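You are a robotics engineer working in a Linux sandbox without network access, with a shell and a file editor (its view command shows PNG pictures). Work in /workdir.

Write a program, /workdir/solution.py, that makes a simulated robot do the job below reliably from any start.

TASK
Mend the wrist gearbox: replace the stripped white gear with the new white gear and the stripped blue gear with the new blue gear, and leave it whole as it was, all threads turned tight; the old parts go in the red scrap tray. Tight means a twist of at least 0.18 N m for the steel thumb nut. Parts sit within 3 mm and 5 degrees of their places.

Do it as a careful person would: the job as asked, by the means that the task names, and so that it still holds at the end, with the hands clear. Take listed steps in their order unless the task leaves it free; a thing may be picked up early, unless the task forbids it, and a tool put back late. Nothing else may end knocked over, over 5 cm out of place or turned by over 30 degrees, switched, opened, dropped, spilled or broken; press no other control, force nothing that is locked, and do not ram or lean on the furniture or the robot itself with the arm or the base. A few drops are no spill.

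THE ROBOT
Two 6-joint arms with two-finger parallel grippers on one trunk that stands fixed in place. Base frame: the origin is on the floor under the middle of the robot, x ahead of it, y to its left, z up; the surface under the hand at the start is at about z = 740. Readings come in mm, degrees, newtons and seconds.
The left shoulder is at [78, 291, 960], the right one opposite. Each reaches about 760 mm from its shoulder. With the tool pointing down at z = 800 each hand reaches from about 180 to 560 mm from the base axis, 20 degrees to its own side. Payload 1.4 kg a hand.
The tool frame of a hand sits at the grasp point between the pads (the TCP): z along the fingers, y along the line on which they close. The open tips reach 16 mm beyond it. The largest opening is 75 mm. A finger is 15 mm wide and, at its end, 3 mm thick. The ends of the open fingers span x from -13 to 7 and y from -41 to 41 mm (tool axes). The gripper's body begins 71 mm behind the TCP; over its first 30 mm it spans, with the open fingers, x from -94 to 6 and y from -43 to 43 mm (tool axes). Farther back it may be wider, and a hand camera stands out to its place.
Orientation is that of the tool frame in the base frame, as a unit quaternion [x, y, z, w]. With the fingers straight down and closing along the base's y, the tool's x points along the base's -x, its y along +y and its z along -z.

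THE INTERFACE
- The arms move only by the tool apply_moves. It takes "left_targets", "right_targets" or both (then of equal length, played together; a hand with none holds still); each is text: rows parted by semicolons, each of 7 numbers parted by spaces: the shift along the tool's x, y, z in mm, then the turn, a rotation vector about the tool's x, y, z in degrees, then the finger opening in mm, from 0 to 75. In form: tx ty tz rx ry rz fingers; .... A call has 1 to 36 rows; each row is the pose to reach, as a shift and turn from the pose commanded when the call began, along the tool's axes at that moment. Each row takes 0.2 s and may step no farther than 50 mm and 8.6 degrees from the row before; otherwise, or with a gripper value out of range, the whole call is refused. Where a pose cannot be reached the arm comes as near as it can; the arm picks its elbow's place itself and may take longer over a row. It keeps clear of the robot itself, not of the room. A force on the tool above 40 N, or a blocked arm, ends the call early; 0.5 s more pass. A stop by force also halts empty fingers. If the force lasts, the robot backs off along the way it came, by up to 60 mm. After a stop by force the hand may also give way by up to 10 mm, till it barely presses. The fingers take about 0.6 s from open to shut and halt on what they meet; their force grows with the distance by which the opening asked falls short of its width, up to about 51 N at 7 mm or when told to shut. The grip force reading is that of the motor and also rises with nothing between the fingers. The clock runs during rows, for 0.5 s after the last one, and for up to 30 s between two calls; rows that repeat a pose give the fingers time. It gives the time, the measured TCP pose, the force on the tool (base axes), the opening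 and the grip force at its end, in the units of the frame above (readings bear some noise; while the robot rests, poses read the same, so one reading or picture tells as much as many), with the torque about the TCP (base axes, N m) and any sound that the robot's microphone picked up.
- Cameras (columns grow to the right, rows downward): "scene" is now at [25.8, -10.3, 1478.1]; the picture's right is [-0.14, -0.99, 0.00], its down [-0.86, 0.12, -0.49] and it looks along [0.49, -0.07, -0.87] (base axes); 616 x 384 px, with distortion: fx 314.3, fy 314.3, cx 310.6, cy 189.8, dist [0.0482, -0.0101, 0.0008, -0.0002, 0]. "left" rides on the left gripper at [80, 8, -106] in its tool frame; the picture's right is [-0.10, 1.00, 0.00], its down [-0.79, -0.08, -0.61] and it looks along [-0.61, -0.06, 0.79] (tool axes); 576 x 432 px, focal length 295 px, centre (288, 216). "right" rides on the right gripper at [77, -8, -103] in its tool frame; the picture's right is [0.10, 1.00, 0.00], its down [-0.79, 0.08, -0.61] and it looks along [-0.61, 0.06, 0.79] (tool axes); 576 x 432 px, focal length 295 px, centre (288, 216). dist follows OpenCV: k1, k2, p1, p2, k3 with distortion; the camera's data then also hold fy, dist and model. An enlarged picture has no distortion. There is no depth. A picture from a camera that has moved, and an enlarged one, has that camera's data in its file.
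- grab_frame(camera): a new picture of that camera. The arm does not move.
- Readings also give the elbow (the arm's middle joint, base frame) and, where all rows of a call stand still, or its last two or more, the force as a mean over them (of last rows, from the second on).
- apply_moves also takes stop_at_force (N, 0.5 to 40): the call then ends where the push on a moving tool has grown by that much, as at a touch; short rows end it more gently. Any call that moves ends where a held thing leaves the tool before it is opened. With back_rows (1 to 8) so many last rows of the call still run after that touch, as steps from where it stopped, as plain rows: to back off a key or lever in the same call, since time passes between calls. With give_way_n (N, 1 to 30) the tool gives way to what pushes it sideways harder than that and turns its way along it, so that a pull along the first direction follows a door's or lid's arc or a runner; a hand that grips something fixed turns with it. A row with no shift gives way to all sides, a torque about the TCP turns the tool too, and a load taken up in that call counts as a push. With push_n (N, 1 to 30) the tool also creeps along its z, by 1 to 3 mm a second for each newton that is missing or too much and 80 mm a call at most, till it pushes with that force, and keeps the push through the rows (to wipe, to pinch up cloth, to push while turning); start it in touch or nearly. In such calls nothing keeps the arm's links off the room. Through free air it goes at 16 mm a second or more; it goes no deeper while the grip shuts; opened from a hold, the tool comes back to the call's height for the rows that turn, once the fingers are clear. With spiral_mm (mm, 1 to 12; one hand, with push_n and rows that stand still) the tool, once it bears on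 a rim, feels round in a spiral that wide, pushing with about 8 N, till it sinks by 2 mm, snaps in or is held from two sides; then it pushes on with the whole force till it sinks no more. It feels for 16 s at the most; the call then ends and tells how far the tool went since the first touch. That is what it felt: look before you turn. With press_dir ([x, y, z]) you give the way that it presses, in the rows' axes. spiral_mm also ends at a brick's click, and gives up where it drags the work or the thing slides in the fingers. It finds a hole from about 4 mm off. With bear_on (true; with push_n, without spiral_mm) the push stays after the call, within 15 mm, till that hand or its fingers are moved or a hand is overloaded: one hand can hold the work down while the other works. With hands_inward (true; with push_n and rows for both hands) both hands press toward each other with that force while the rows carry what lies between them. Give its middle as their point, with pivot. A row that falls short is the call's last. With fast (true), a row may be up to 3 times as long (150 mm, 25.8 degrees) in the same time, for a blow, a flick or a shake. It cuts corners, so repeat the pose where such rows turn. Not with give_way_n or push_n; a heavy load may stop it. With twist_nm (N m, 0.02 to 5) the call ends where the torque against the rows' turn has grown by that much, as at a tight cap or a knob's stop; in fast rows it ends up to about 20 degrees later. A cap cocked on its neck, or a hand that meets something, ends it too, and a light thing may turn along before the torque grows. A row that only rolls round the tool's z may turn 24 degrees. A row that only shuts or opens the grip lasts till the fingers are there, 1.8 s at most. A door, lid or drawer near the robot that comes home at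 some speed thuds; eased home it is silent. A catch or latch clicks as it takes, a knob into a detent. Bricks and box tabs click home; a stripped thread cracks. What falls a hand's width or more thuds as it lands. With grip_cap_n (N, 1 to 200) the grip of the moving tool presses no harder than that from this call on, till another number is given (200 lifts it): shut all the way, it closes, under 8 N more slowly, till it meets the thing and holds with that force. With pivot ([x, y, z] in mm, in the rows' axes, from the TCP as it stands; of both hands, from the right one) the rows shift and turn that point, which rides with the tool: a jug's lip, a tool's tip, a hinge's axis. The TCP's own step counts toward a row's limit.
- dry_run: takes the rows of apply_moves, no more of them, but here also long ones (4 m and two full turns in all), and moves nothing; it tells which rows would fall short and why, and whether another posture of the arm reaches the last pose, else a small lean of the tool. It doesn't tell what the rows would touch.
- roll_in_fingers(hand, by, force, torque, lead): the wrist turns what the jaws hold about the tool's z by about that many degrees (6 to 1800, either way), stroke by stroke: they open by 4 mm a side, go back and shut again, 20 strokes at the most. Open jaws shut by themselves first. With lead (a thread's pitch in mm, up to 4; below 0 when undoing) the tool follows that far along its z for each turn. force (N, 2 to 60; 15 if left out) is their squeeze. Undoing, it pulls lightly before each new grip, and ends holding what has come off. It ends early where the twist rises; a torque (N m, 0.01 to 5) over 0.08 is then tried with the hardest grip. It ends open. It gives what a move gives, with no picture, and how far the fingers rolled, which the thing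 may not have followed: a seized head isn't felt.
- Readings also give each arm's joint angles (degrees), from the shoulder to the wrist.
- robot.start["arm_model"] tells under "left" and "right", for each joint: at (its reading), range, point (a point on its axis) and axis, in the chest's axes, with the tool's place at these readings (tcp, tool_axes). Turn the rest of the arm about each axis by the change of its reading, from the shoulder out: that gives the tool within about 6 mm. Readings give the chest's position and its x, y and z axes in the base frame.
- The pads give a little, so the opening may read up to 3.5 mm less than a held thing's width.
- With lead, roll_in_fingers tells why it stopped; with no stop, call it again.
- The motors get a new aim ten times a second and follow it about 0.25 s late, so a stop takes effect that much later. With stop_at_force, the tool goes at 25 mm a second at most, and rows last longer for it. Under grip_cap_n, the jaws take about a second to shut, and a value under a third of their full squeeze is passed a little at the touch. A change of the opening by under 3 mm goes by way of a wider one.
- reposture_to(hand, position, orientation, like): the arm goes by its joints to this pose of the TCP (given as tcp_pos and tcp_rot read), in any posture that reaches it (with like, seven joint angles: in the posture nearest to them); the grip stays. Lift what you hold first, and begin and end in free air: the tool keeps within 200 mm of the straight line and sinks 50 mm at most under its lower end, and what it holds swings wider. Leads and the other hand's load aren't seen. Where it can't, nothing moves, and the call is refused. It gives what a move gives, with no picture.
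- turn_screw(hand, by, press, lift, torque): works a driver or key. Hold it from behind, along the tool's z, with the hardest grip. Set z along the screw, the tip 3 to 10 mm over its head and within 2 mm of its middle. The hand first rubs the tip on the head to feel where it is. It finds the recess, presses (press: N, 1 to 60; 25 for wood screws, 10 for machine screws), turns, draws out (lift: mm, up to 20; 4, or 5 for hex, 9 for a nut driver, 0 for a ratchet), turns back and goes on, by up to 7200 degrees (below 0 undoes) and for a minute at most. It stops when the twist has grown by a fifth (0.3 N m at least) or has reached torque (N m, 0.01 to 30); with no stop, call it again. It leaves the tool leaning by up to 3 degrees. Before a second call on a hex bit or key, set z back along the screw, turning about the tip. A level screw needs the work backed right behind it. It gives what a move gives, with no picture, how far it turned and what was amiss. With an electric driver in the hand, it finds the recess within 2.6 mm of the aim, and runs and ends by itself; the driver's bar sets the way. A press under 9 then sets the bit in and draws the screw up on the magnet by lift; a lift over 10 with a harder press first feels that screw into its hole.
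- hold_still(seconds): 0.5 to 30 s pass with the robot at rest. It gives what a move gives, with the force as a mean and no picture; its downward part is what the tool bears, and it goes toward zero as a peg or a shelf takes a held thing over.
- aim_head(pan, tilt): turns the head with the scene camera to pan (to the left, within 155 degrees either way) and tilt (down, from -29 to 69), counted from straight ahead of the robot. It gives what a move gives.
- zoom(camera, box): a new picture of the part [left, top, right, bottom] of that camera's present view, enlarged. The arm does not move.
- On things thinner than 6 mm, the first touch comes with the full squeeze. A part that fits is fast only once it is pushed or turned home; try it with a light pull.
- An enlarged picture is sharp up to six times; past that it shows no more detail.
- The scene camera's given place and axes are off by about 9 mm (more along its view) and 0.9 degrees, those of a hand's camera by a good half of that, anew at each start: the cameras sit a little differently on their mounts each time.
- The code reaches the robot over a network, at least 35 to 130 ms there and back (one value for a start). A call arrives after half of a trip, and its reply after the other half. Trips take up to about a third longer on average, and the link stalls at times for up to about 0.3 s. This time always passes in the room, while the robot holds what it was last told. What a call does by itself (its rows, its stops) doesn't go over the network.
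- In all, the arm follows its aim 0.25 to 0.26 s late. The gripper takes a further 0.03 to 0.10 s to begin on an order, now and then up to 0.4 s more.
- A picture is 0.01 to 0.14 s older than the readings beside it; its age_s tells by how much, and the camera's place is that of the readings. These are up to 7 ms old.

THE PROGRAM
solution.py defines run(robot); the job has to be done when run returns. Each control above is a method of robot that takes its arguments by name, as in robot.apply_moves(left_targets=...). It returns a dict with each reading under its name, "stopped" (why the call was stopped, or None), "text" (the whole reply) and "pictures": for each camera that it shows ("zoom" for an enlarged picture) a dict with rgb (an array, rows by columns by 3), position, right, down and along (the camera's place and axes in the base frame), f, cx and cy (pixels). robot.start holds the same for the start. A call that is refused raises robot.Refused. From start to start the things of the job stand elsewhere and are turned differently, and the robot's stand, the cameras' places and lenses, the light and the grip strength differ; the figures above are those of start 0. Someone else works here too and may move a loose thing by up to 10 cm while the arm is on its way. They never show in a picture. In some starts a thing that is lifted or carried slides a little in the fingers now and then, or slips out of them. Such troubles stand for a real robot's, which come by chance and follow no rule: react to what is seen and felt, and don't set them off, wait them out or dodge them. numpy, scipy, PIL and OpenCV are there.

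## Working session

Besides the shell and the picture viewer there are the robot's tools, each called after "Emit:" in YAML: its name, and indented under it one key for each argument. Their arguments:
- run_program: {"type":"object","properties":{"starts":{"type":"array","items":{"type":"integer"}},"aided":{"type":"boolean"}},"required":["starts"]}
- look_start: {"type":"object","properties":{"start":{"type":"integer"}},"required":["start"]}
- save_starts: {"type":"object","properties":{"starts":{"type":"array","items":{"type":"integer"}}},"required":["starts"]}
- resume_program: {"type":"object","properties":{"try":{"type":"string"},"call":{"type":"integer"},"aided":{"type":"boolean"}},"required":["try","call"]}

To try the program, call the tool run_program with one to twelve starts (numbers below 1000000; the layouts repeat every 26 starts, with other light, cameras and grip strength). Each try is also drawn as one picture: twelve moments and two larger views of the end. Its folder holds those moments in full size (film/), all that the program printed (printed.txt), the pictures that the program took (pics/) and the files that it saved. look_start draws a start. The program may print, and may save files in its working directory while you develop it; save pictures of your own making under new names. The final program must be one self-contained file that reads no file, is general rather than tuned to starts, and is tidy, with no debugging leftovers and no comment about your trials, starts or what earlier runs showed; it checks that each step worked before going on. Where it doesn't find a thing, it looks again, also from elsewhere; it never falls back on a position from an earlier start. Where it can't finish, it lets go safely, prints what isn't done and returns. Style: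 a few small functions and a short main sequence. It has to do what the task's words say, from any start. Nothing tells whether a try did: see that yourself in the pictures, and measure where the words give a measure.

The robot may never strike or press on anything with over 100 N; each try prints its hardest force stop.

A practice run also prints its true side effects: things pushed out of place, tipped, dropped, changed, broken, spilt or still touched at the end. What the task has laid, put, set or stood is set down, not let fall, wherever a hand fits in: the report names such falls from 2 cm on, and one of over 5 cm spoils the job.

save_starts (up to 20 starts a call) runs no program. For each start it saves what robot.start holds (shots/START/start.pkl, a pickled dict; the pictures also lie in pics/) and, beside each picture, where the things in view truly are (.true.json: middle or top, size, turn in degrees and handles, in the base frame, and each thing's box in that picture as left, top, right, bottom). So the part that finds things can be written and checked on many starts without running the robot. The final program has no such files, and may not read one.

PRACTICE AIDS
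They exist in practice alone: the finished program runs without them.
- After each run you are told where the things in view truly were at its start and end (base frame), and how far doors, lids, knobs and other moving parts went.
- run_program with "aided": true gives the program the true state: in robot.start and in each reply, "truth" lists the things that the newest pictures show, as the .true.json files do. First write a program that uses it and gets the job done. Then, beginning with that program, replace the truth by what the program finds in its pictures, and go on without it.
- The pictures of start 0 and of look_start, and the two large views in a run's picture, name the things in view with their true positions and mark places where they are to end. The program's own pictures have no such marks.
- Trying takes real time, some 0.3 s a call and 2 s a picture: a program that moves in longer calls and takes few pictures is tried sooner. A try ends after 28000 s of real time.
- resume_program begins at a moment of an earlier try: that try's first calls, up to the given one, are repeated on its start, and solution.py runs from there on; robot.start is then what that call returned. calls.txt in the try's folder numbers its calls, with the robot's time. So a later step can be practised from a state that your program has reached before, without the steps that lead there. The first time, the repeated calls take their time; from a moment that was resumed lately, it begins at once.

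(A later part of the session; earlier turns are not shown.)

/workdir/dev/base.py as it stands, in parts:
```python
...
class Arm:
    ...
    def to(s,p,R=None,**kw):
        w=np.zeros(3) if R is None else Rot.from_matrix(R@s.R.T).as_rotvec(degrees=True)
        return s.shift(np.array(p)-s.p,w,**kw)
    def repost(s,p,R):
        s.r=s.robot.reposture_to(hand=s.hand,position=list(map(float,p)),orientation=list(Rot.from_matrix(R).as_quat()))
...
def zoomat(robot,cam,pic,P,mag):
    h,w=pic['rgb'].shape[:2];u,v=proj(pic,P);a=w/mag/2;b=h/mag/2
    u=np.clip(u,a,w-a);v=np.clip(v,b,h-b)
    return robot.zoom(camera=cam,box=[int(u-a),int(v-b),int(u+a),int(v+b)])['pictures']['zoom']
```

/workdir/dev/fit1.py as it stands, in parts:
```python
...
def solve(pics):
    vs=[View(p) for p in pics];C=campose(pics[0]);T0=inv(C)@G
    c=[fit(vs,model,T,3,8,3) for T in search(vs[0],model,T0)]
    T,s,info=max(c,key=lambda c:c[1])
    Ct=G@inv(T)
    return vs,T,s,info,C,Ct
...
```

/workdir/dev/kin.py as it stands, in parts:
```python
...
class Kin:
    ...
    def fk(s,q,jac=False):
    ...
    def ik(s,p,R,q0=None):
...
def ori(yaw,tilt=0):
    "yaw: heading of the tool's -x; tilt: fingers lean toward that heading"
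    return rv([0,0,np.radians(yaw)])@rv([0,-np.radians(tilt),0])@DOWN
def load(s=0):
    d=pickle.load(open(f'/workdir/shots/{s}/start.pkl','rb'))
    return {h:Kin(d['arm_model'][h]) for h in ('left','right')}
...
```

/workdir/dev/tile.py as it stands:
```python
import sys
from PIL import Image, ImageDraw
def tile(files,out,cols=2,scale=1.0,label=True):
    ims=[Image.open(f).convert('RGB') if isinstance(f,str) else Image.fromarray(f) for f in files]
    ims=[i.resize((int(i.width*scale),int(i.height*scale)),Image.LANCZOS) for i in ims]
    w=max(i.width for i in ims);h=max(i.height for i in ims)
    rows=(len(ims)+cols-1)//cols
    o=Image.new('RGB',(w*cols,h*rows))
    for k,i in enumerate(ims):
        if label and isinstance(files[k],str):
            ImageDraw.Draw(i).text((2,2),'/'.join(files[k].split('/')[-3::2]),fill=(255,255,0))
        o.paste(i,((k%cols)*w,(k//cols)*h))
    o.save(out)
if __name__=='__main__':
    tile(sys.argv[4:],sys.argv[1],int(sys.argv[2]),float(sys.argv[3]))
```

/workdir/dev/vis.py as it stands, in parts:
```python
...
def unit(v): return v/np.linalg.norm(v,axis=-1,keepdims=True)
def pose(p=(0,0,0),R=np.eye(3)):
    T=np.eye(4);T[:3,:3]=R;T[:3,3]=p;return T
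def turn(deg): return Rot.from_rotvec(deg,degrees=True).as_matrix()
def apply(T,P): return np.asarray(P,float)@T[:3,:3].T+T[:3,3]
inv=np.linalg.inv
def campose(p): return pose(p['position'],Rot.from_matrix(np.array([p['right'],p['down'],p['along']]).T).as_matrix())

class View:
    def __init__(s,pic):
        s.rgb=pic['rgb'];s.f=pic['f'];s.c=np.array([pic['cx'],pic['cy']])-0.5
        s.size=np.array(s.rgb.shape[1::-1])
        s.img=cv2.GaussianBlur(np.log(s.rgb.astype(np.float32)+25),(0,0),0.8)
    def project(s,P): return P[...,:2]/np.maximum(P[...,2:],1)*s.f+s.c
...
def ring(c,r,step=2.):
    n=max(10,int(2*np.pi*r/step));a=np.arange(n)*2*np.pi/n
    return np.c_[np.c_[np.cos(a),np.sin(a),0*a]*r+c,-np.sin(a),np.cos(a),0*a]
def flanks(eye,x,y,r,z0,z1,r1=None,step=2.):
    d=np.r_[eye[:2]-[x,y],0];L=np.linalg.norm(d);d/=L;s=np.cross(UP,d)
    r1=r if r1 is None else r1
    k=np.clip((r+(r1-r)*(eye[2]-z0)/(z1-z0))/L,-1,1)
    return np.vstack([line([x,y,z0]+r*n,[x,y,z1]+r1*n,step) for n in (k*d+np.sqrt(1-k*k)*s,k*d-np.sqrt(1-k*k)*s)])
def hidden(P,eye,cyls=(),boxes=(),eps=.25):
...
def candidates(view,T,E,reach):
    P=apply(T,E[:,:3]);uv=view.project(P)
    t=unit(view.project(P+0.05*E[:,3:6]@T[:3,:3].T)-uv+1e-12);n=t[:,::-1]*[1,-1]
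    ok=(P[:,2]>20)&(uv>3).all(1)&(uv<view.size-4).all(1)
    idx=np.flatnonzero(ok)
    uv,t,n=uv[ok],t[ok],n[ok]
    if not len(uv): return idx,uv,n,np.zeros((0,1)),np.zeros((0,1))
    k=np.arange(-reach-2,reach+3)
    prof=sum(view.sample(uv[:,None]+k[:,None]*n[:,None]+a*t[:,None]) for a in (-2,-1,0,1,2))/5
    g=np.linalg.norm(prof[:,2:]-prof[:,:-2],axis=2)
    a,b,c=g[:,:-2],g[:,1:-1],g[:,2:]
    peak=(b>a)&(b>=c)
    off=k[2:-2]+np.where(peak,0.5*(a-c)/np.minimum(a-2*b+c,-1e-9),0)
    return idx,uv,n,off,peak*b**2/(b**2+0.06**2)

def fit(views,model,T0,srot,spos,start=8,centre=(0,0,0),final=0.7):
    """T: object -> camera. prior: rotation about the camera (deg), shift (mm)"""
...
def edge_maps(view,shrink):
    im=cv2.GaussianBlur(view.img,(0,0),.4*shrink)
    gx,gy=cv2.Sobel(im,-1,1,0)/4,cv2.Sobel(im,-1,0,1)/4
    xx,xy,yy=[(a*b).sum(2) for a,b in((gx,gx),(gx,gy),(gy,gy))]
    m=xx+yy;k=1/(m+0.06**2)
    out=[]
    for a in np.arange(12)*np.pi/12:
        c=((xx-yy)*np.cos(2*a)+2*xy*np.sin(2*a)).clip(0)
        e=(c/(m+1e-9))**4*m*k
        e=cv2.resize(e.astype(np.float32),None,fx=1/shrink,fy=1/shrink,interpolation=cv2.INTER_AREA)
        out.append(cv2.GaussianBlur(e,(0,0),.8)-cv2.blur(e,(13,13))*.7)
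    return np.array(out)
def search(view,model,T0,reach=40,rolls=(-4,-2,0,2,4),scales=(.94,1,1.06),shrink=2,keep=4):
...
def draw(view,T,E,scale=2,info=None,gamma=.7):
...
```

```bash
cd /workdir; cat > dev/bundle.py <<'E'
from vis import *
def bundle(x,items,prior,sigs,verbose=True):
    """items: list of (view, fn(x)->(T,E,mask), param idx). prior(x)->residuals"""
    x=np.array(x,float)
    for sig in sigs:
        n=len(x);H=np.zeros((n,n));g=np.zeros(n);sc=[]
        for view,fn,ids in items:
            T,E,m=fn(x)
            idx,uv,nn,off,s=candidates(view,T,E[m],int(2.5*sig)+2)
            if not len(idx): continue
            w=s*np.exp(-.5*(off/sig)**2);j=w.argmax(1);i=np.arange(len(j));d=off[i,j];w=w[i,j];sc.append(w.mean())
            J=np.zeros((len(d),len(ids)))
            for c,k in enumerate(ids):
                for h in (1e-3,-1e-3):
                    y=x.copy();y[k]+=h;T2,E2,_=fn(y)
                    if len(E2)==len(E): break
                J[:,c]=((view.project(apply(T2,E2[m][idx,:3]))-uv)*nn).sum(1)/h
            ww=w/sig**2/4
            H[np.ix_(ids,ids)]+=J.T@(J*ww[:,None]);g[ids]+=J.T@(ww*d)
        r=prior(x);J=np.array([(prior(x+1e-4*e)-r)/1e-4 for e in np.eye(n)]).T
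        H+=J.T@J;g-=J.T@r
        x+=np.linalg.solve(H,g)
        if verbose: print(sig,round(np.mean(sc),3),end='; ',flush=True)
    return x,np.sqrt(np.diag(inv(H)))
E
cat >> dev/fingfit.py <<'E'
from bundle import bundle
def nominal(h):
    s=1 if h=='left' else -1
    return pose([79.5,7.6*s,-105.3],Rot.from_matrix(np.array([[-.0965*s,.9953,0],[-.787,-.0765*s,-.612],[-.609,-.059*s,.791]]).T).as_matrix())
print([Rot.from_matrix(nominal(h)[:3,:3]).as_rotvec(degrees=True) for h in('left','right')])
V0=np.array([[5,0,8.5],[-5.7,0,7.8],[-30,0,-18],[-50,0,-45],[5.6,2.8,7.5],[3.2,8,-15.6],[5,22,-38]])+[-5,0,7.5]
def seg(a,b,n):
    t=(np.arange(n)[:,None]+.5)/n;return np.c_[a+t*(b-a),np.tile(unit(b-a),(n,1))]
def fmodel(V,g):
    E=np.vstack([seg(V[0],V[1],8),seg(V[1],V[2],16),seg(V[2],V[3],10),seg(V[4],V[5],16),seg(V[5],V[6],12),seg(V[0]+[0,.2,0],V[0]+[0,1,0],2)])
    E[:,1]+=g/2
    return np.vstack([E,E*[1,-1,1,1,-1,1]])
cams=sorted({(d['s'],d['h']) for d in D})
use=[d for d in D if d['G']>=26]
x=np.r_[V0.ravel(),np.zeros(36)]
def mount(x,k,h): return nominal(h)@pose(x[21+6*k:24+6*k],turn(x[24+6*k:27+6*k]))
# seed mounts from the tips
for k,(s,h) in enumerate(cams):
    pts=[]
    for d in use:
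        if (d['s'],d['h'])==(s,h) and d['kind']=='zoom' and d['G']<=50:
            im=cv2.GaussianBlur(d['v'].rgb.max(2),(0,0),1);m=im<0.5*np.percentile(im,70)
            m=cv2.morphologyEx(m.astype(np.uint8),cv2.MORPH_OPEN,np.ones((3,3)))
            n,lab=cv2.connectedComponents(m)
            L=[l for l in np.unique(lab[-1]) if l and (lab==l).sum()>3000]
            tips=sorted([(np.nonzero(lab==l)[1][:6].mean(),np.nonzero(lab==l)[0][0]) for l in L])
            if len(tips)==2: pts+=[(d,-1,tips[0]),(d,1,tips[1])]
    f=lambda t:np.concatenate([d['v'].project(apply(inv(nominal(h)@pose(t)),[0.6,sg*(1.8+d['g']/2),16]))-u for d,sg,u in pts])
    r=least_squares(f,np.zeros(3),loss='soft_l1');x[21+6*k:24+6*k]=r.x;print(s,h,r.x,np.abs(r.fun).max())
items=[]
for d in use:
    k=cams.index((d['s'],d['h']))
    def fn(x,d=d,k=k):
        E=fmodel(x[:21].reshape(-1,3),d['g']);return inv(mount(x,k,d['h'])),E,np.ones(len(E),bool)
    items.append((d['v'],fn,list(range(21))+list(range(21+6*k,27+6*k))))
def prior(x):
    m=x[21:].reshape(-1,6);V=x[:21].reshape(-1,3)
    return np.r_[((V-V0)/4).ravel(),(m/[4,4,6,.4,.4,.4]).ravel(),(V[0,2]-16)/.1,V[0,1]/.05]
x,sd=bundle(x,items,prior,[8,8,6,5,4,3,3,2,2,1.5,1,1,1,1])
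print();print(x[:21].reshape(-1,3));print(x[21:].reshape(-1,6))
ims=[]
for v,fn,_ in items[2:4]+items[8:10]:
    T,E,m=fn(x);ims.append(draw(v,T,E,1.4))
tile(ims,'dev/t.png',2)
E
python3 dev/fingfit.py
```

```text
left [  79.16    7.52 -105.29] [0.18 0.52 0.15] [-28.43 -31.3   91.82]
right [  78.69   -7.73 -104.71] [0.91 0.15 1.24] [-30.57 -27.63  81.13]
[[  5.12   0.09   8.52]
 [  5.66   1.79   8.59]
 [ -5.72   0.08   7.79]
 [  3.18   7.98 -15.61]
 [ -3.95   0.32   0.24]] 6.6978892137285015
[array([-28.45, -31.34,  91.72]), array([-30.55, -27.73,  81.15])]
0 left [-3.58  0.04 10.18] 0.5465967610494431
0 right [-2.09  3.55 -9.24] 0.8647031777573062
2 left [2.63 3.3  8.5 ] 0.27863262351036155
2 right [-0.67 -4.7  -1.79] 1.229553236042193
7 left [-2.17  4.38  2.94] 0.9962425805140924
7 right [ 2.83  6.53 -3.17] 1.5657568420984944
8 0.906; 8 0.963; 6 0.974; 5 0.976; 4 0.974; 3 0.968; 3 0.971; 2 0.956; 2 0.961; 1.5 0.946; 1 0.913; 1 0.922; 1 0.928; 1 0.932; 
[[  0.22   0.03  16.  ]
 [-10.72   0.07  16.09]
 [-25.07   0.16  -0.12]
 [-56.66   2.44 -35.87]
 [  0.4    3.05  15.04]
 [  0.5    7.67 -10.96]
 [  0.71  16.63 -32.71]]
[[-2.78  0.1   9.69 -0.05 -0.32 -0.2 ]
 [-1.29  4.96 -9.56  0.46 -0.35 -0.34]
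 [ 4.13  1.74  8.01 -0.71 -0.61 -0.03]
 [-0.39 -5.16 -1.86 -0.16 -0.19 -0.36]
 [-2.41  4.53  2.83  0.01  0.09  0.18]
 [ 2.81  7.1  -5.23  0.08 -0.2   0.4 ]]
```

View /workdir/dev/t.png

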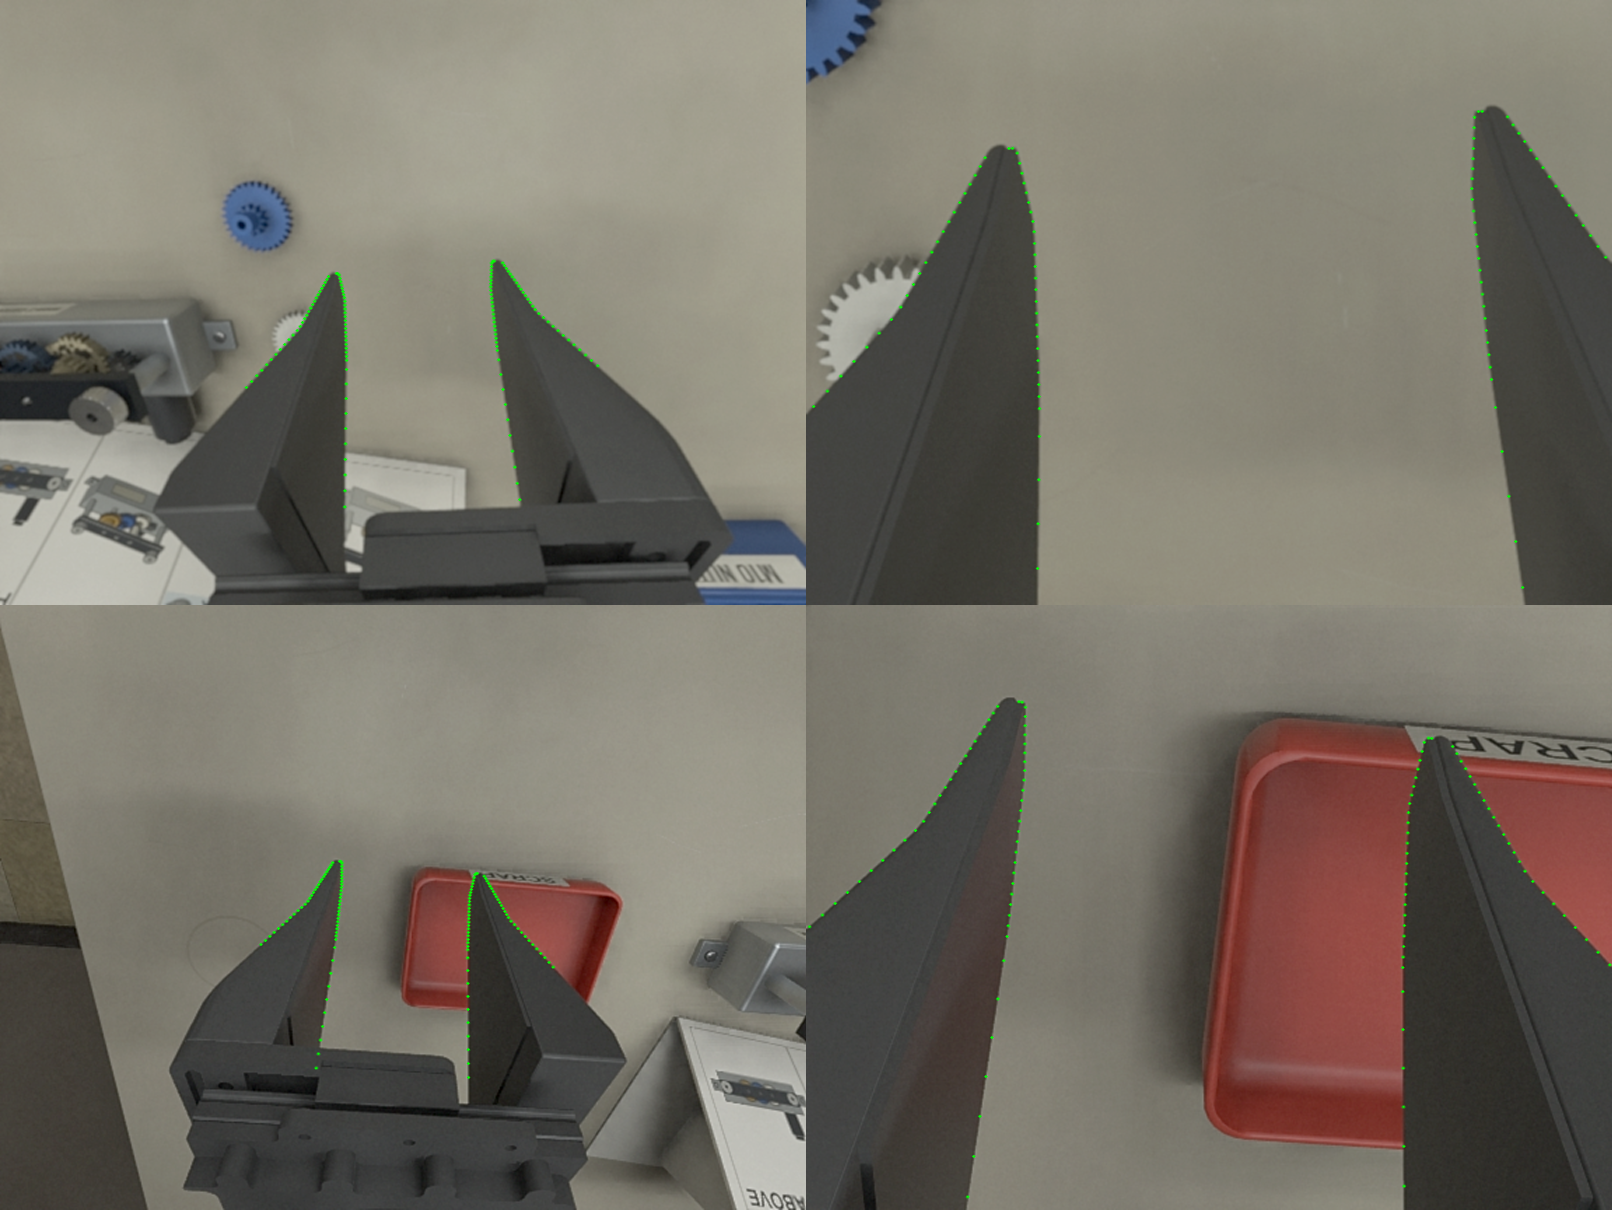

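```bash
cd /workdir; cat > solution.py <<'E'
import sys,os,time
sys.path.insert(0,'/workdir/dev')
from base import *
def run(robot):
    L=Arm(robot,'left');Rr=Arm(robot,'right')
    log=[]
    gy=[t for t in robot.start['truth'] if t['name']=='bearing bar'][0]['centre'][1]
    for A,sg in((L,1),(Rr,-1)):
        A.repost([250,450*sg,950],ori(0,0))
    A,sg=(L,1) if gy>0 else (Rr,-1)
    def rec(tag,pics): log.append((tag,A.hand,gy,{k:v for k,v in A.r.items() if k not in('pictures','truth')},pics))
    A.to([400,330*sg,900],ori(0,-15),grip=50)
    rec('fingers',[robot.grab_frame(camera=A.hand)['pictures'][A.hand],robot.zoom(camera=A.hand,box=[192,160,384,304])['pictures']['zoom']])
    A.to([430,gy,920],ori(0,20),grip=75)
    rng=np.random.default_rng(int(abs(gy)))
    n=0
    while n<26:
        p=np.array([rng.uniform(430,500),gy+rng.uniform(-100,100),rng.uniform(880,930)]);R=ori(rng.uniform(-70,70)-20*sg,rng.uniform(5,35))
        q,e=A.kin.ik(p,R)
        if e>0.5 or q[2]<25: continue
        n+=1
        A.to(p,R,rest=2)
        pic=robot.grab_frame(camera=A.hand)['pictures'][A.hand]
        rec('box',[pic,zoomat(robot,A.hand,pic,[480,gy*.5+p[1]*.5,800],1.8)])
    pickle.dump(log,open('log.pkl','wb'))
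E
```

```text
(no output)
```

Emit:
run_program:
  starts: [0,2,7]
  aided: true

```text
start 0: the program ran to its end; ended at 77 s after 84 calls; force stops 0; side effects: none; picture: runs/009_start0/film.png
truly, at the start (base frame, mm): white gear middle [495.0, 230.0, 759.0], turned -79.0 degrees; blue gear middle [401.0, 212.0, 755.0], turned -150.0 degrees; brass gear middle [490.0, 18.0, 809.0], turned -90.0 degrees; bearing bar middle [490.0, 50.0, 824.0], turned -90.0 degrees; steel thumb nut middle [490.0, 138.0, 835.0], turned -90.0 degrees; steel thumb nut middle [490.0, -38.0, 835.0], turned -90.0 degrees; stripped white gear middle [490.0, 82.0, 800.0], turned -90.0 degrees; stripped blue gear middle [490.0, 50.0, 804.0], turned -90.0 degrees; red scrap tray top [490.0, -240.0, 744.0], turned -90.0 degrees; red scrap tray middle [490.0, -240.0, 754.0], turned -90.0 degrees; leaflet middle [683.0, 128.0, 873.0], turned -99.0 degrees
truly, at the end (base frame, mm): white gear middle [495.0, 230.0, 759.0], turned -79.0 degrees; blue gear middle [401.0, 212.0, 755.0], turned -150.0 degrees; brass gear middle [490.0, 18.0, 809.0], turned -90.0 degrees; bearing bar middle [490.0, 50.0, 824.0], turned -90.0 degrees; steel thumb nut middle [490.0, 138.0, 835.0], turned -90.0 degrees; steel thumb nut middle [490.0, -38.0, 835.0], turned -90.0 degrees; stripped white gear middle [490.0, 82.0, 800.0], turned -90.0 degrees; stripped blue gear middle [490.0, 50.0, 804.0], turned -90.0 degrees; red scrap tray top [490.0, -240.0, 744.0], turned -90.0 degrees; leaflet middle [683.0, 128.0, 873.0], turned -99.0 degrees; red scrap tray middle [490.0, -240.0, 754.0], turned -90.0 degrees

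start 2: the program ran to its end; ended at 69 s after 84 calls; force stops 0; side effects: none; picture: runs/009_start2/film.png
truly, at the start (base frame, mm): white gear middle [370.0, -44.0, 759.0], turned -78.0 degrees; blue gear middle [467.0, 181.0, 755.0], turned 163.0 degrees; brass gear middle [490.0, -82.0, 809.0], turned -90.0 degrees; bearing bar middle [490.0, -50.0, 824.0], turned -90.0 degrees; steel thumb nut middle [490.0, 38.0, 835.0], turned -90.0 degrees; steel thumb nut middle [490.0, -138.0, 835.0], turned -90.0 degrees; stripped white gear middle [490.0, -19.0, 800.0], turned -90.0 degrees; stripped blue gear middle [490.0, -50.0, 804.0], turned -90.0 degrees; red scrap tray top [490.0, -340.0, 744.0], turned -90.0 degrees; red scrap tray middle [490.0, -340.0, 754.0], turned -90.0 degrees
truly, at the end (base frame, mm): white gear middle [370.0, -44.0, 759.0], turned -78.0 degrees; blue gear middle [467.0, 181.0, 755.0], turned 163.0 degrees; brass gear middle [490.0, -82.0, 809.0], turned -90.0 degrees; bearing bar middle [490.0, -50.0, 824.0], turned -90.0 degrees; steel thumb nut middle [490.0, 38.0, 835.0], turned -90.0 degrees; steel thumb nut middle [490.0, -138.0, 835.0], turned -90.0 degrees; stripped white gear middle [490.0, -19.0, 800.0], turned -90.0 degrees; stripped blue gear middle [490.0, -50.0, 804.0], turned -90.0 degrees; leaflet middle [746.0, -118.0, 873.0], turned -83.0 degrees; red scrap tray middle [490.0, -340.0, 754.0], turned -90.0 degrees

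start 7: the program ran to its end; ended at 64 s after 84 calls; force stops 0; side effects: none; picture: runs/009_start7/film.png
truly, at the start (base frame, mm): white gear middle [461.0, 103.0, 759.0], turned 62.0 degrees; blue gear middle [462.0, 319.0, 755.0], turned 37.0 degrees; brass gear middle [490.0, -132.0, 809.0], turned -90.0 degrees; bearing bar middle [490.0, -100.0, 824.0], turned -90.0 degrees; steel thumb nut middle [490.0, -12.0, 835.0], turned -90.0 degrees; steel thumb nut middle [490.0, -188.0, 835.0], turned -90.0 degrees; stripped white gear middle [490.0, -69.0, 800.0], turned -90.0 degrees; stripped blue gear middle [490.0, -100.0, 804.0], turned -90.0 degrees; red scrap tray top [490.0, -390.0, 744.0], turned -90.0 degrees; red scrap tray middle [490.0, -390.0, 754.0], turned -90.0 degrees
truly, at the end (base frame, mm): white gear middle [461.0, 103.0, 759.0], turned 62.0 degrees; blue gear middle [462.0, 319.0, 755.0], turned 37.0 degrees; brass gear middle [490.0, -132.0, 809.0], turned -90.0 degrees; bearing bar middle [490.0, -100.0, 824.0], turned -90.0 degrees; steel thumb nut middle [490.0, -12.0, 835.0], turned -90.0 degrees; steel thumb nut middle [490.0, -188.0, 835.0], turned -90.0 degrees; stripped white gear middle [490.0, -69.0, 800.0], turned -90.0 degrees; stripped blue gear middle [490.0, -100.0, 804.0], turned -90.0 degrees; red scrap tray top [490.0, -390.0, 744.0], turned -90.0 degrees; red scrap tray middle [490.0, -390.0, 754.0], turned -90.0 degrees; leaflet middle [756.0, -174.0, 873.0], turned -95.0 degrees
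```

```bash
cd /workdir; cat > dev/boxfit.py <<'E'
import sys;sys.path.insert(0,'/workdir/dev')
from vis import *
from bundle import bundle
from tile import tile
import pickle,time,os
np.set_printoptions(precision=2,suppress=True,linewidth=200)
P0=dict(nutz0=93,nutz1=103,nutr=13,bore=3,post=7,hole=3.5,lx=-30.2,ly0=9,ly1=-71,lz0=6,lz1=26,lugy=124,lugx=12,lugz=4,bolty=114,boltr=4.5,boltz=7,footx=-28.5,footz=0.5,barx=15,bary=102,barz=80,casex=30,casez=40)
names=list(P0)
def seg(a,b,n):
    a=np.array(a,float);b=np.array(b,float)
    t=(np.arange(n)[:,None]+.5)/n;return np.c_[a+t*(b-a),np.tile(unit(b-a),(n,1))]
def ringn(c,r,n): return ring(c,r,2*np.pi*r/(n+.5))
def model_full(eye,p):
    E=[];tags=[]
    def add(t,e): E.append(e);tags.extend([t]*len(e))
    bx,by,bz=p['barx'],p['bary'],p['barz']
    for z in(bz,88):
        for s in(-1,1):
            add('barlong%d%d'%(z>85,s),seg((s*bx,-by,z),(s*bx,by,z),50));add('barend',seg((-bx,s*by,z),(bx,s*by,z),12))
    cyl=[]
    for s in(-1,1):
        y=88*s
        add('nuttop',ringn((0,y,p['nutz1']),p['nutr'],40));add('nutbot',ringn((0,y,p['nutz0']),p['nutr'],40))
        add('bore',ringn((0,y,p['nutz1']),p['bore'],12));add('post',flanks(eye,0,y,p['post'],40,80,step=2.1))
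        cyl+=[(0,y,p['nutr'],p['nutz0'],p['nutz1']),(0,y,7,40,80)]
        add('lugend',seg((-10,s*p['lugy'],p['lugz']),(10,s*p['lugy'],p['lugz']),10))
        add('lugfar',seg((p['lugx'],s*104,p['lugz']),(p['lugx'],s*122,p['lugz']),9))
        add('bolt',ringn((0,s*p['bolty'],p['boltz']),p['boltr'],14))
    for y in(-31.5,0,31.5): add('hole',ringn((0,y,88),p['hole'],12))
    L=[(p['lx'],p[a],p[b]) for a,b in(('ly0','lz0'),('ly1','lz0'),('ly1','lz1'),('ly0','lz1'))]
    for i in range(4): add('label%d'%i,seg(L[i-1],L[i],[10,30][i%2]))
    add('foot',seg((p['footx'],-95,p['footz']),(p['footx'],95,p['footz']),40))
    E=np.vstack(E)
    m=~hidden(E[:,:3],eye,cyl,[((-bx,-by,bz),(bx,by,88)),((-27,-101,2),(29,101,39))])
    return E,m,np.array(tags)
def model(eye,p=P0):
    E,m,_=model_full(eye,p);return E[m]
def solve(vs,T0,model):
    c=[]
    for T in search(vs[0],model,T0,keep=2):
        for a in(-3,0,3):
            c.append(fit(vs[:1],model,T@pose((0,0,80))@pose(R=turn([0,a,0]))@pose((0,0,-80)),3,8,3))
    T=max(c,key=lambda c:c[1])[0]
    return fit(vs,model,T,3,8,1.5)
if __name__=='__main__':
    if os.path.exists('dev/P.pkl'): P0.update(pickle.load(open('dev/P.pkl','rb')))
    D=[]
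    for s in(0,2,7):
        for tag,h,gy,r,pics in pickle.load(open(f'runs/009_start{s}/log.pkl','rb')):
            if tag!='box':continue
            G=pose([490,gy,740]);vs=[View(p) for p in pics];C=campose(pics[0])
            T,sc,info=solve(vs,inv(C)@G,model)
            D.append(dict(s=s,h=h,r=r,vs=vs,T=T,sc=sc,C=C,G=G))
    print(np.array([d['sc'] for d in D]))
    use=[d for d in D if d['sc']>.5]
    n=len(names);x=np.r_[[P0[k] for k in names],np.zeros(6*len(use))];x0=x.copy();items=[]
    for k,d in enumerate(use):
        def fn(x,d=d,k=k):
            z=x[n+6*k:n+6*k+6];T=pose(z[:3],turn(z[3:]))@d['T']
            E,m,_=model_full(inv(d['T'])[:3,3],dict(zip(names,x)));return T,E,m
        d['fn']=fn
        for v in d['vs'][1:]: items.append((v,fn,list(range(n))+list(range(n+6*k,n+6*k+6))))
    sd=np.r_[[.02 if k in('bary','nutz1') and 0 else 1.5 for k in names],np.ones(6*len(use))*3]
    x,s=bundle(x,items,lambda x:(x-x0)/sd,[3,2,1.5,1,1])
    print();print({k:(round(float(a),2),round(float(b),2)) for k,a,b in zip(names,x,s)})
    P0.update(zip(names,x));pickle.dump(P0,open('dev/P.pkl','wb'))
    st={}
    out=[]
    for d in D:
        T,sc,info=fit(d['vs'],model,d['fn'](x)[0] if 'fn' in d else d['T'],3,8,1.5)
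        E,m,tags=model_full(inv(T)[:3,3],P0);tags=tags[m]
        if len(tags)==len(info['E']):
            v,idx,dd,w=info['res'][-1]
            for t,a in zip(tags[idx],w): st.setdefault(str(t),[]).append(a)
        out.append(dict(s=d['s'],h=d['h'],r=d['r'],C=d['C'],Ct=d['G']@inv(T),sc=sc));d['im']=draw(d['vs'][1],T,info['E'],1.5,info)
    print({k:round(float(np.mean(v)),2) for k,v in st.items()})
    pickle.dump(out,open('dev/poses.pkl','wb'))
    tile([D[i]['im'] for i in (3,30,40,60)],'dev/t.png',2)
E
time python3 dev/boxfit.py
```

```text
[0.71 0.61 0.54 0.5  0.59 0.67 0.62 0.52 0.66 0.52 0.61 0.62 0.24 0.63 0.56 0.68 0.57 0.27 0.62 0.7  0.54 0.66 0.53 0.66 0.6  0.62 0.55 0.44 0.45 0.66 0.57 0.55 0.28 0.62 0.54 0.56 0.59 0.51 0.24
 0.63 0.56 0.53 0.57 0.57 0.25 0.44 0.57 0.49 0.52 0.53 0.58 0.62 0.71 0.72 0.67 0.65 0.73 0.62 0.46 0.64 0.68 0.64 0.64 0.58 0.66 0.68 0.71 0.71 0.65 0.68 0.73 0.67 0.67 0.71 0.78 0.71 0.73 0.69]
3 0.858; 2 0.828; 1.5 0.795; 1 0.729; 1 0.733; 
{'nutz0': (92.54, 0.04), 'nutz1': (103.0, 0.03), 'nutr': (12.92, 0.02), 'bore': (3.08, 0.03), 'post': (6.93, 0.03), 'hole': (3.48, 0.02), 'lx': (-30.31, 0.08), 'ly0': (9.1, 0.12), 'ly1': (-70.88, 0.12), 'lz0': (6.15, 0.2), 'lz1': (26.39, 0.18), 'lugy': (123.26, 0.12), 'lugx': (11.49, 0.23), 'lugz': (5.95, 0.35), 'bolty': (113.71, 0.11), 'boltr': (4.58, 0.06), 'boltz': (8.66, 0.2), 'footx': (-29.41, 0.12), 'footz': (3.76, 0.3), 'barx': (14.8, 0.02), 'bary': (101.82, 0.03), 'barz': (79.92, 0.04), 'casex': (30.0, 1.5), 'casez': (40.0, 1.5)}
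{'barlong0-1': 0.67, 'barlong1-1': 0.72, 'barlong11': 0.77, 'barend': 0.79, 'nuttop': 0.72, 'nutbot': 0.69, 'bore': 0.7, 'post': 0.56, 'lugend': 0.72, 'bolt': 0.52, 'hole': 0.61, 'foot': 0.42, 'barlong01': 0.57, 'label0': 0.26, 'label2': 0.24, 'label3': 0.55, 'label1': 0.69, 'lugfar': 0.48}
real	0m50.030s
user	0m48.728s
sys	0m1.813s
```

View /workdir/dev/t.png

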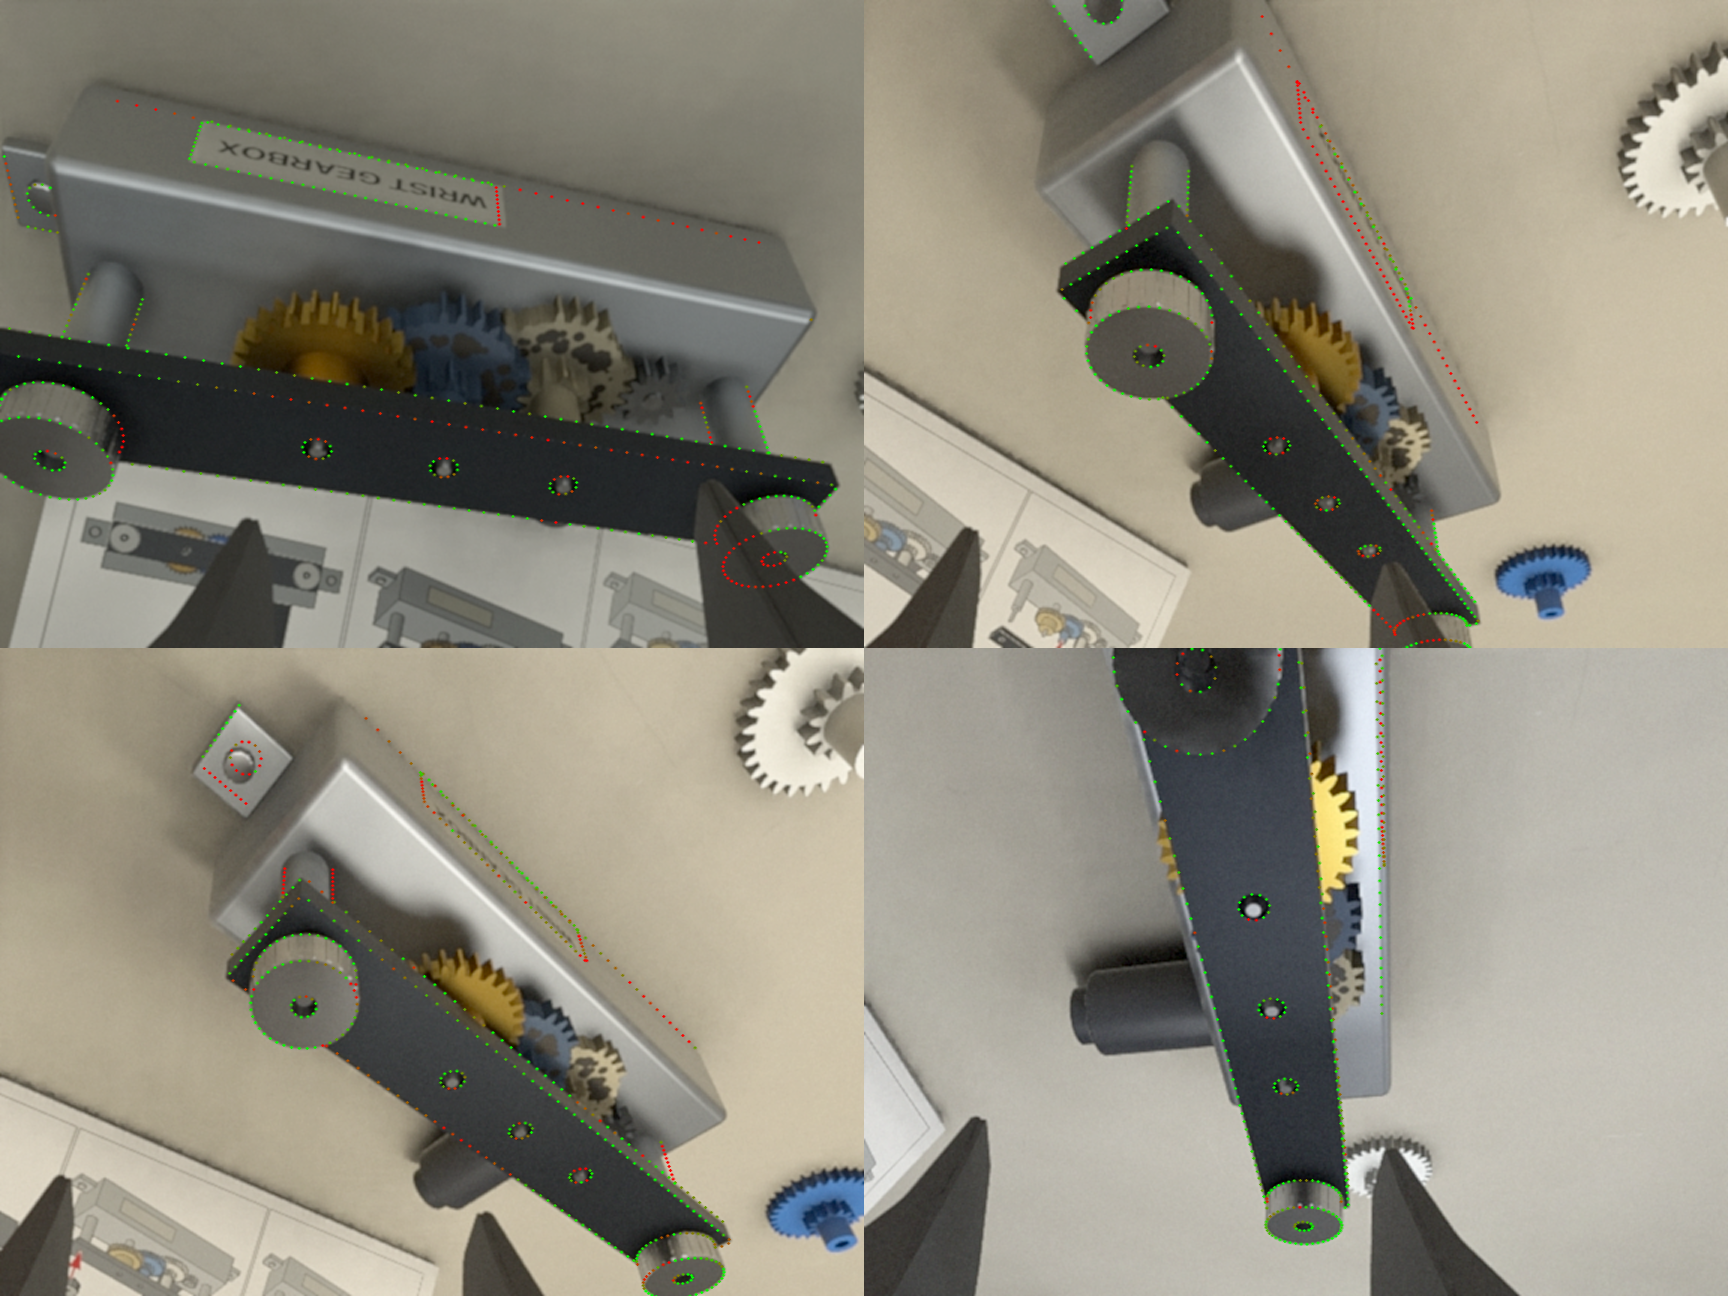

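```bash
cd /workdir; python3 - <<'E'
import re
s=open('dev/vis.py').read()
s=s.replace("s.img=cv2.GaussianBlur(np.log(s.rgb.astype(np.float32)+25),(0,0),0.8)","s.img=cv2.GaussianBlur(s.rgb.astype(np.float32),(0,0),0.8)")
s=s.replace("    return idx,uv,n,off,peak*b**2/(b**2+0.06**2)","    b=b/(prof[:,2:-2].mean(2)+25)\n    return idx,uv,n,off,peak*b**2/(b**2+0.06**2)")
s=s.replace("im=cv2.GaussianBlur(view.img,(0,0),.4*shrink)","im=cv2.GaussianBlur(np.log(view.img+25),(0,0),.4*shrink)")
open('dev/vis.py','w').write(s)
import pickle
P=pickle.load(open('dev/P.pkl','rb'));P.update(ly0=10.2,ly1=-71.4,lz0=5.8,lz1=26.2,lugy=124,lugx=12,lugz=5,boltz=8,bolty=114,footz=1.5,footx=-29);pickle.dump(P,open('dev/P.pkl','wb'))
E
sed -i 's/for a in(-3,0,3):/for a in(-4,-2,0,2,4):/' dev/boxfit.py
python3 dev/boxfit.py
cat > dev/armfit.py <<'E'
import sys;sys.path.insert(0,'/workdir/dev')
from vis import *
import kin,pickle
from scipy.optimize import least_squares
np.set_printoptions(precision=2,suppress=True,linewidth=200)
D=pickle.load(open('dev/poses.pkl','rb'));K=kin.load()
for s in(0,2,7):
    d=[x for x in D if x['s']==s and x['sc']>.5];h=d[0]['h'];k=K[h]
    Q=[np.array(x['r'][h+'_joint angles'])[kin.IDX] for x in d]
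    tools=[pose(x['r'][h+'_tcp_pos'],Rot.from_quat(x['r'][h+'_tcp_rot']).as_matrix()) for x in d]
    print(s,len(d),'fk err',np.abs([k.fk(q)[0]-t[:3,3] for q,t in zip(Q,tools)]).max(0))
    def err(x,sag,base):
        o=[]
        for e,q,t in zip(d,Q,tools):
            p,R,J,P=k.fk(q,True)
            dq=x[:6].copy()
            if sag:
                g=-J[2]/300
                dq+=x[12:18]*g
            tw=J@np.radians(dq)
            if base: tw=tw+np.r_[x[18:21]+np.cross(np.radians(x[21:24]),p-[490,0,800]),np.radians(x[21:24])]
            T=pose(t[:3,3]+tw[:3],Rot.from_rotvec(tw[3:]).as_matrix()@t[:3,:3])
            M=inv(t)@e['C']@pose(x[6:9],turn(x[9:12]))
            Tt=e['Ct']@inv(M)
            o.append(np.r_[Tt[:3,3]-T[:3,3],Rot.from_matrix(Tt[:3,:3]@T[:3,:3].T).as_rotvec(degrees=True)])
        return np.array(o)
    print(' raw',err(np.zeros(24),0,0).mean(0),err(np.zeros(24),0,0).std(0))
    for sag,base in((0,0),(1,0),(1,1)):
        r=least_squares(lambda x:np.r_[(err(x,sag,base)/[1,1,1,.4,.4,.4]).ravel(),x/np.r_[[2]*6,[5]*3,[.5]*3,[2]*6,[5]*3,[1]*3]],np.zeros(24),loss='soft_l1')
        e=err(r.x,sag,base)
        print(' ',sag,base,'rms',1.48*np.median(np.abs(e),0),r.x[:6],r.x[6:12],r.x[12:18],r.x[18:])
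    if s==7: print(np.c_[e,np.sign(np.diff([Q[0]]+Q,axis=0))])
E
python3 dev/armfit.py
```

```text
[0.75 0.71 0.67 0.6  0.7  0.78 0.71 0.59 0.74 0.57 0.68 0.68 0.29 0.69 0.63 0.59 0.65 0.75 0.72 0.75 0.57 0.75 0.54 0.73 0.65 0.74 0.52 0.46 0.48 0.72 0.61 0.61 0.29 0.67 0.61 0.67 0.69 0.48 0.26
 0.69 0.64 0.59 0.64 0.65 0.26 0.44 0.65 0.6  0.45 0.59 0.65 0.6  0.77 0.73 0.71 0.78 0.78 0.65 0.49 0.65 0.7  0.7  0.73 0.63 0.68 0.74 0.75 0.8  0.7  0.75 0.8  0.75 0.71 0.8  0.86 0.77 0.72 0.72]
3 0.864; 2 0.838; 1.5 0.81; 1 0.757; 1 0.761; 
{'nutz0': (92.66, 0.04), 'nutz1': (102.98, 0.03), 'nutr': (12.92, 0.02), 'bore': (3.13, 0.03), 'post': (6.94, 0.03), 'hole': (3.51, 0.02), 'lx': (-31.23, 0.08), 'ly0': (10.12, 0.1), 'ly1': (-70.6, 0.1), 'lz0': (8.22, 0.19), 'lz1': (28.19, 0.16), 'lugy': (123.49, 0.13), 'lugx': (11.09, 0.21), 'lugz': (6.7, 0.32), 'bolty': (114.03, 0.11), 'boltr': (4.57, 0.06), 'boltz': (8.93, 0.19), 'footx': (-30.64, 0.11), 'footz': (6.7, 0.27), 'barx': (14.83, 0.02), 'bary': (101.88, 0.03), 'barz': (79.9, 0.04), 'casex': (30.0, 1.5), 'casez': (40.0, 1.5)}
{'barlong0-1': 0.72, 'barlong1-1': 0.71, 'barlong11': 0.82, 'barend': 0.81, 'nuttop': 0.74, 'nutbot': 0.71, 'bore': 0.73, 'post': 0.57, 'lugend': 0.72, 'bolt': 0.59, 'hole': 0.6, 'foot': 0.42, 'label0': 0.29, 'label2': 0.37, 'label3': 0.58, 'label1': 0.69, 'lugfar': 0.54, 'barlong01': 0.87}
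0 25 fk err [0.49 0.6  0.64]
 raw [-2.55  1.5  -9.14 -1.51  2.15  0.24] [2.93 1.16 1.65 0.41 0.71 0.61]
  0 0 rms [1.2  0.74 0.79 0.31 0.42 0.21] [-1.13  0.47  0.27  0.46 -2.06  0.04] [-2.5  -2.46  3.79 -0.16 -0.51 -0.22] [0. 0. 0. 0. 0. 0.] [0. 0. 0. 0. 0. 0.]
  1 0 rms [1.15 0.76 0.96 0.2  0.35 0.21] [-1.13 -0.49  0.08  0.37 -2.05  0.02] [-2.52 -2.48  4.01 -0.09 -0.51 -0.25] [-0.    0.54  0.41 -0.56 -0.24 -0.01] [0. 0. 0. 0. 0. 0.]
  1 1 rms [0.66 0.54 0.53 0.14 0.3  0.21] [-1.23  0.24  0.1   0.39 -2.87  0.81] [-2.77  0.25  2.74  0.05 -0.24 -0.18] [ 0.    0.08  0.76 -1.55 -0.47 -0.  ] [ 2.31  1.59 -1.2   0.51 -0.82 -0.81]
2 19 fk err [0.38 0.52 0.53]
 raw [-7.74 -9.07 -7.8  -2.1   2.43  1.21] [4.52 5.12 2.11 0.63 1.12 0.23]
  0 0 rms [0.91 1.61 0.96 0.15 0.28 0.21] [-0.78  2.26 -1.69  2.18 -0.08 -2.05] [ 0.91 -3.93 -9.2  -0.15 -0.14 -0.29] [0. 0. 0. 0. 0. 0.] [0. 0. 0. 0. 0. 0.]
  1 0 rms [0.77 1.26 0.75 0.18 0.35 0.18] [-0.77  3.06 -2.99  2.18 -0.13 -2.06] [ 0.71 -3.75 -9.72 -0.1  -0.17 -0.3 ] [-0.   -0.48  1.35 -0.72 -2.22  0.  ] [0. 0. 0. 0. 0. 0.]
  1 1 rms [0.47 1.03 0.39 0.18 0.27 0.21] [-0.5   0.43 -0.4   2.23 -0.29 -1.4 ] [-0.23 -9.6  -6.72 -0.38 -0.2  -0.25] [-0.    0.13  0.42  0.26 -0.06 -0.01] [ 6.87  1.33  0.43 -0.38  0.11  0.36]
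7 25 fk err [0.44 0.78 0.57]
 raw [-3.74 -1.    6.82 -1.48 -0.93  2.38] [2.38 4.16 1.32 0.39 0.65 0.23]
  0 0 rms [1.18 1.2  0.69 0.24 0.2  0.18] [ 0.47 -0.01  0.13 -0.46  1.02 -2.29] [ 2.07  3.5  -9.37  0.16  0.1  -0.11] [0. 0. 0. 0. 0. 0.] [0. 0. 0. 0. 0. 0.]
  1 0 rms [0.92 1.27 0.45 0.19 0.2  0.17] [ 0.47 -0.46 -0.4  -0.57  1.01 -2.28] [ 1.97  3.65 -9.61  0.3   0.09 -0.13] [-0.    0.27  0.65 -0.42 -1.87 -0.  ] [0. 0. 0. 0. 0. 0.]
  1 1 rms [0.72 1.28 0.25 0.17 0.18 0.14] [ 0.05 -0.18  0.3  -0.48  0.51 -2.65] [ 1.68  2.11 -9.31  0.15  0.27  0.02] [ 0.   -0.03  0.33 -0.04 -0.93 -0.01] [ 2.48  2.37  1.38 -0.43 -0.45 -0.17]
[[ 0.48 -0.92  0.12  0.11  0.06 -0.28  0.    0.    0.    0.    0.    0.  ]
 [ 1.05 -1.57 -0.5   0.01  0.25 -0.04 -1.    1.   -1.    1.   -1.   -1.  ]
 [ 0.19 -0.68 -0.63  0.07 -0.18 -0.01 -1.   -1.    1.   -1.   -1.    1.  ]
 [-0.57  0.14  0.04 -0.11 -0.09  0.12  1.    1.   -1.    1.   -1.   -1.  ]
 [ 0.26 -0.81  0.39 -0.15  0.05 -0.05  1.   -1.    1.   -1.    1.    1.  ]
 [-0.29 -1.26 -0.08  0.01 -0.58 -0.05 -1.    1.   -1.    1.   -1.   -1.  ]
 [ 0.32  1.77 -0.09 -0.04  0.73  0.13 -1.   -1.    1.   -1.   -1.   -1.  ]
 [ 1.18 -1.51  0.86 -0.47  0.89 -0.29  1.   -1.    1.   -1.   -1.   -1.  ]
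 [-0.5   0.93  0.03 -0.01 -0.    0.08 -1.   -1.    1.   -1.    1.    1.  ]
 [ 0.26 -0.72  0.14  0.06  0.   -0.15  1.    1.   -1.   -1.    1.    1.  ]
 [ 0.19  0.25 -0.05 -0.25 -0.06  0.02  1.    1.   -1.    1.    1.    1.  ]
 [-0.66  0.86 -0.15  0.11 -0.05  0.08 -1.   -1.   -1.    1.    1.    1.  ]
 [-0.36  1.03  0.38 -0.12 -0.08  0.07 -1.   -1.    1.   -1.   -1.   -1.  ]
 [-0.96  0.87 -0.11 -0.09 -0.28  0.22  1.    1.   -1.    1.    1.    1.  ]
 [-0.82  0.87  0.21  0.11 -0.12  0.27 -1.   -1.    1.   -1.    1.    1.  ]
 [ 0.48 -0.86  0.36  0.01 -0.14 -0.11 -1.   -1.    1.   -1.   -1.   -1.  ]
 [-0.69  0.9  -0.04 -0.06 -0.22  0.   -1.   -1.    1.   -1.   -1.   -1.  ]
 [-0.22  0.17 -0.93  0.32 -0.55  0.09  1.    1.   -1.   -1.    1.    1.  ]
 [-0.32  0.32  0.28 -0.13  0.04 -0.06  1.    1.   -1.    1.    1.    1.  ]
 [ 0.65 -1.29  0.17  0.3   0.05 -0.13 -1.   -1.    1.    1.   -1.    1.  ]
 [ 0.35 -0.93 -0.14 -0.17 -0.18 -0.1   1.   -1.    1.   -1.   -1.   -1.  ]
 [-0.82  0.7  -0.2   0.26 -0.08  0.28 -1.    1.   -1.    1.    1.    1.  ]
 [ 0.51 -0.43 -1.69  0.25  0.6  -0.25 -1.    1.   -1.    1.   -1.   -1.  ]
 [ 1.01  0.69  0.86 -0.43  1.18 -0.01  1.    1.   -1.    1.    1.    1.  ]
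 [-0.35  0.78  0.11  0.2   0.04  0.08 -1.   -1.    1.   -1.    1.    1.  ]]
```

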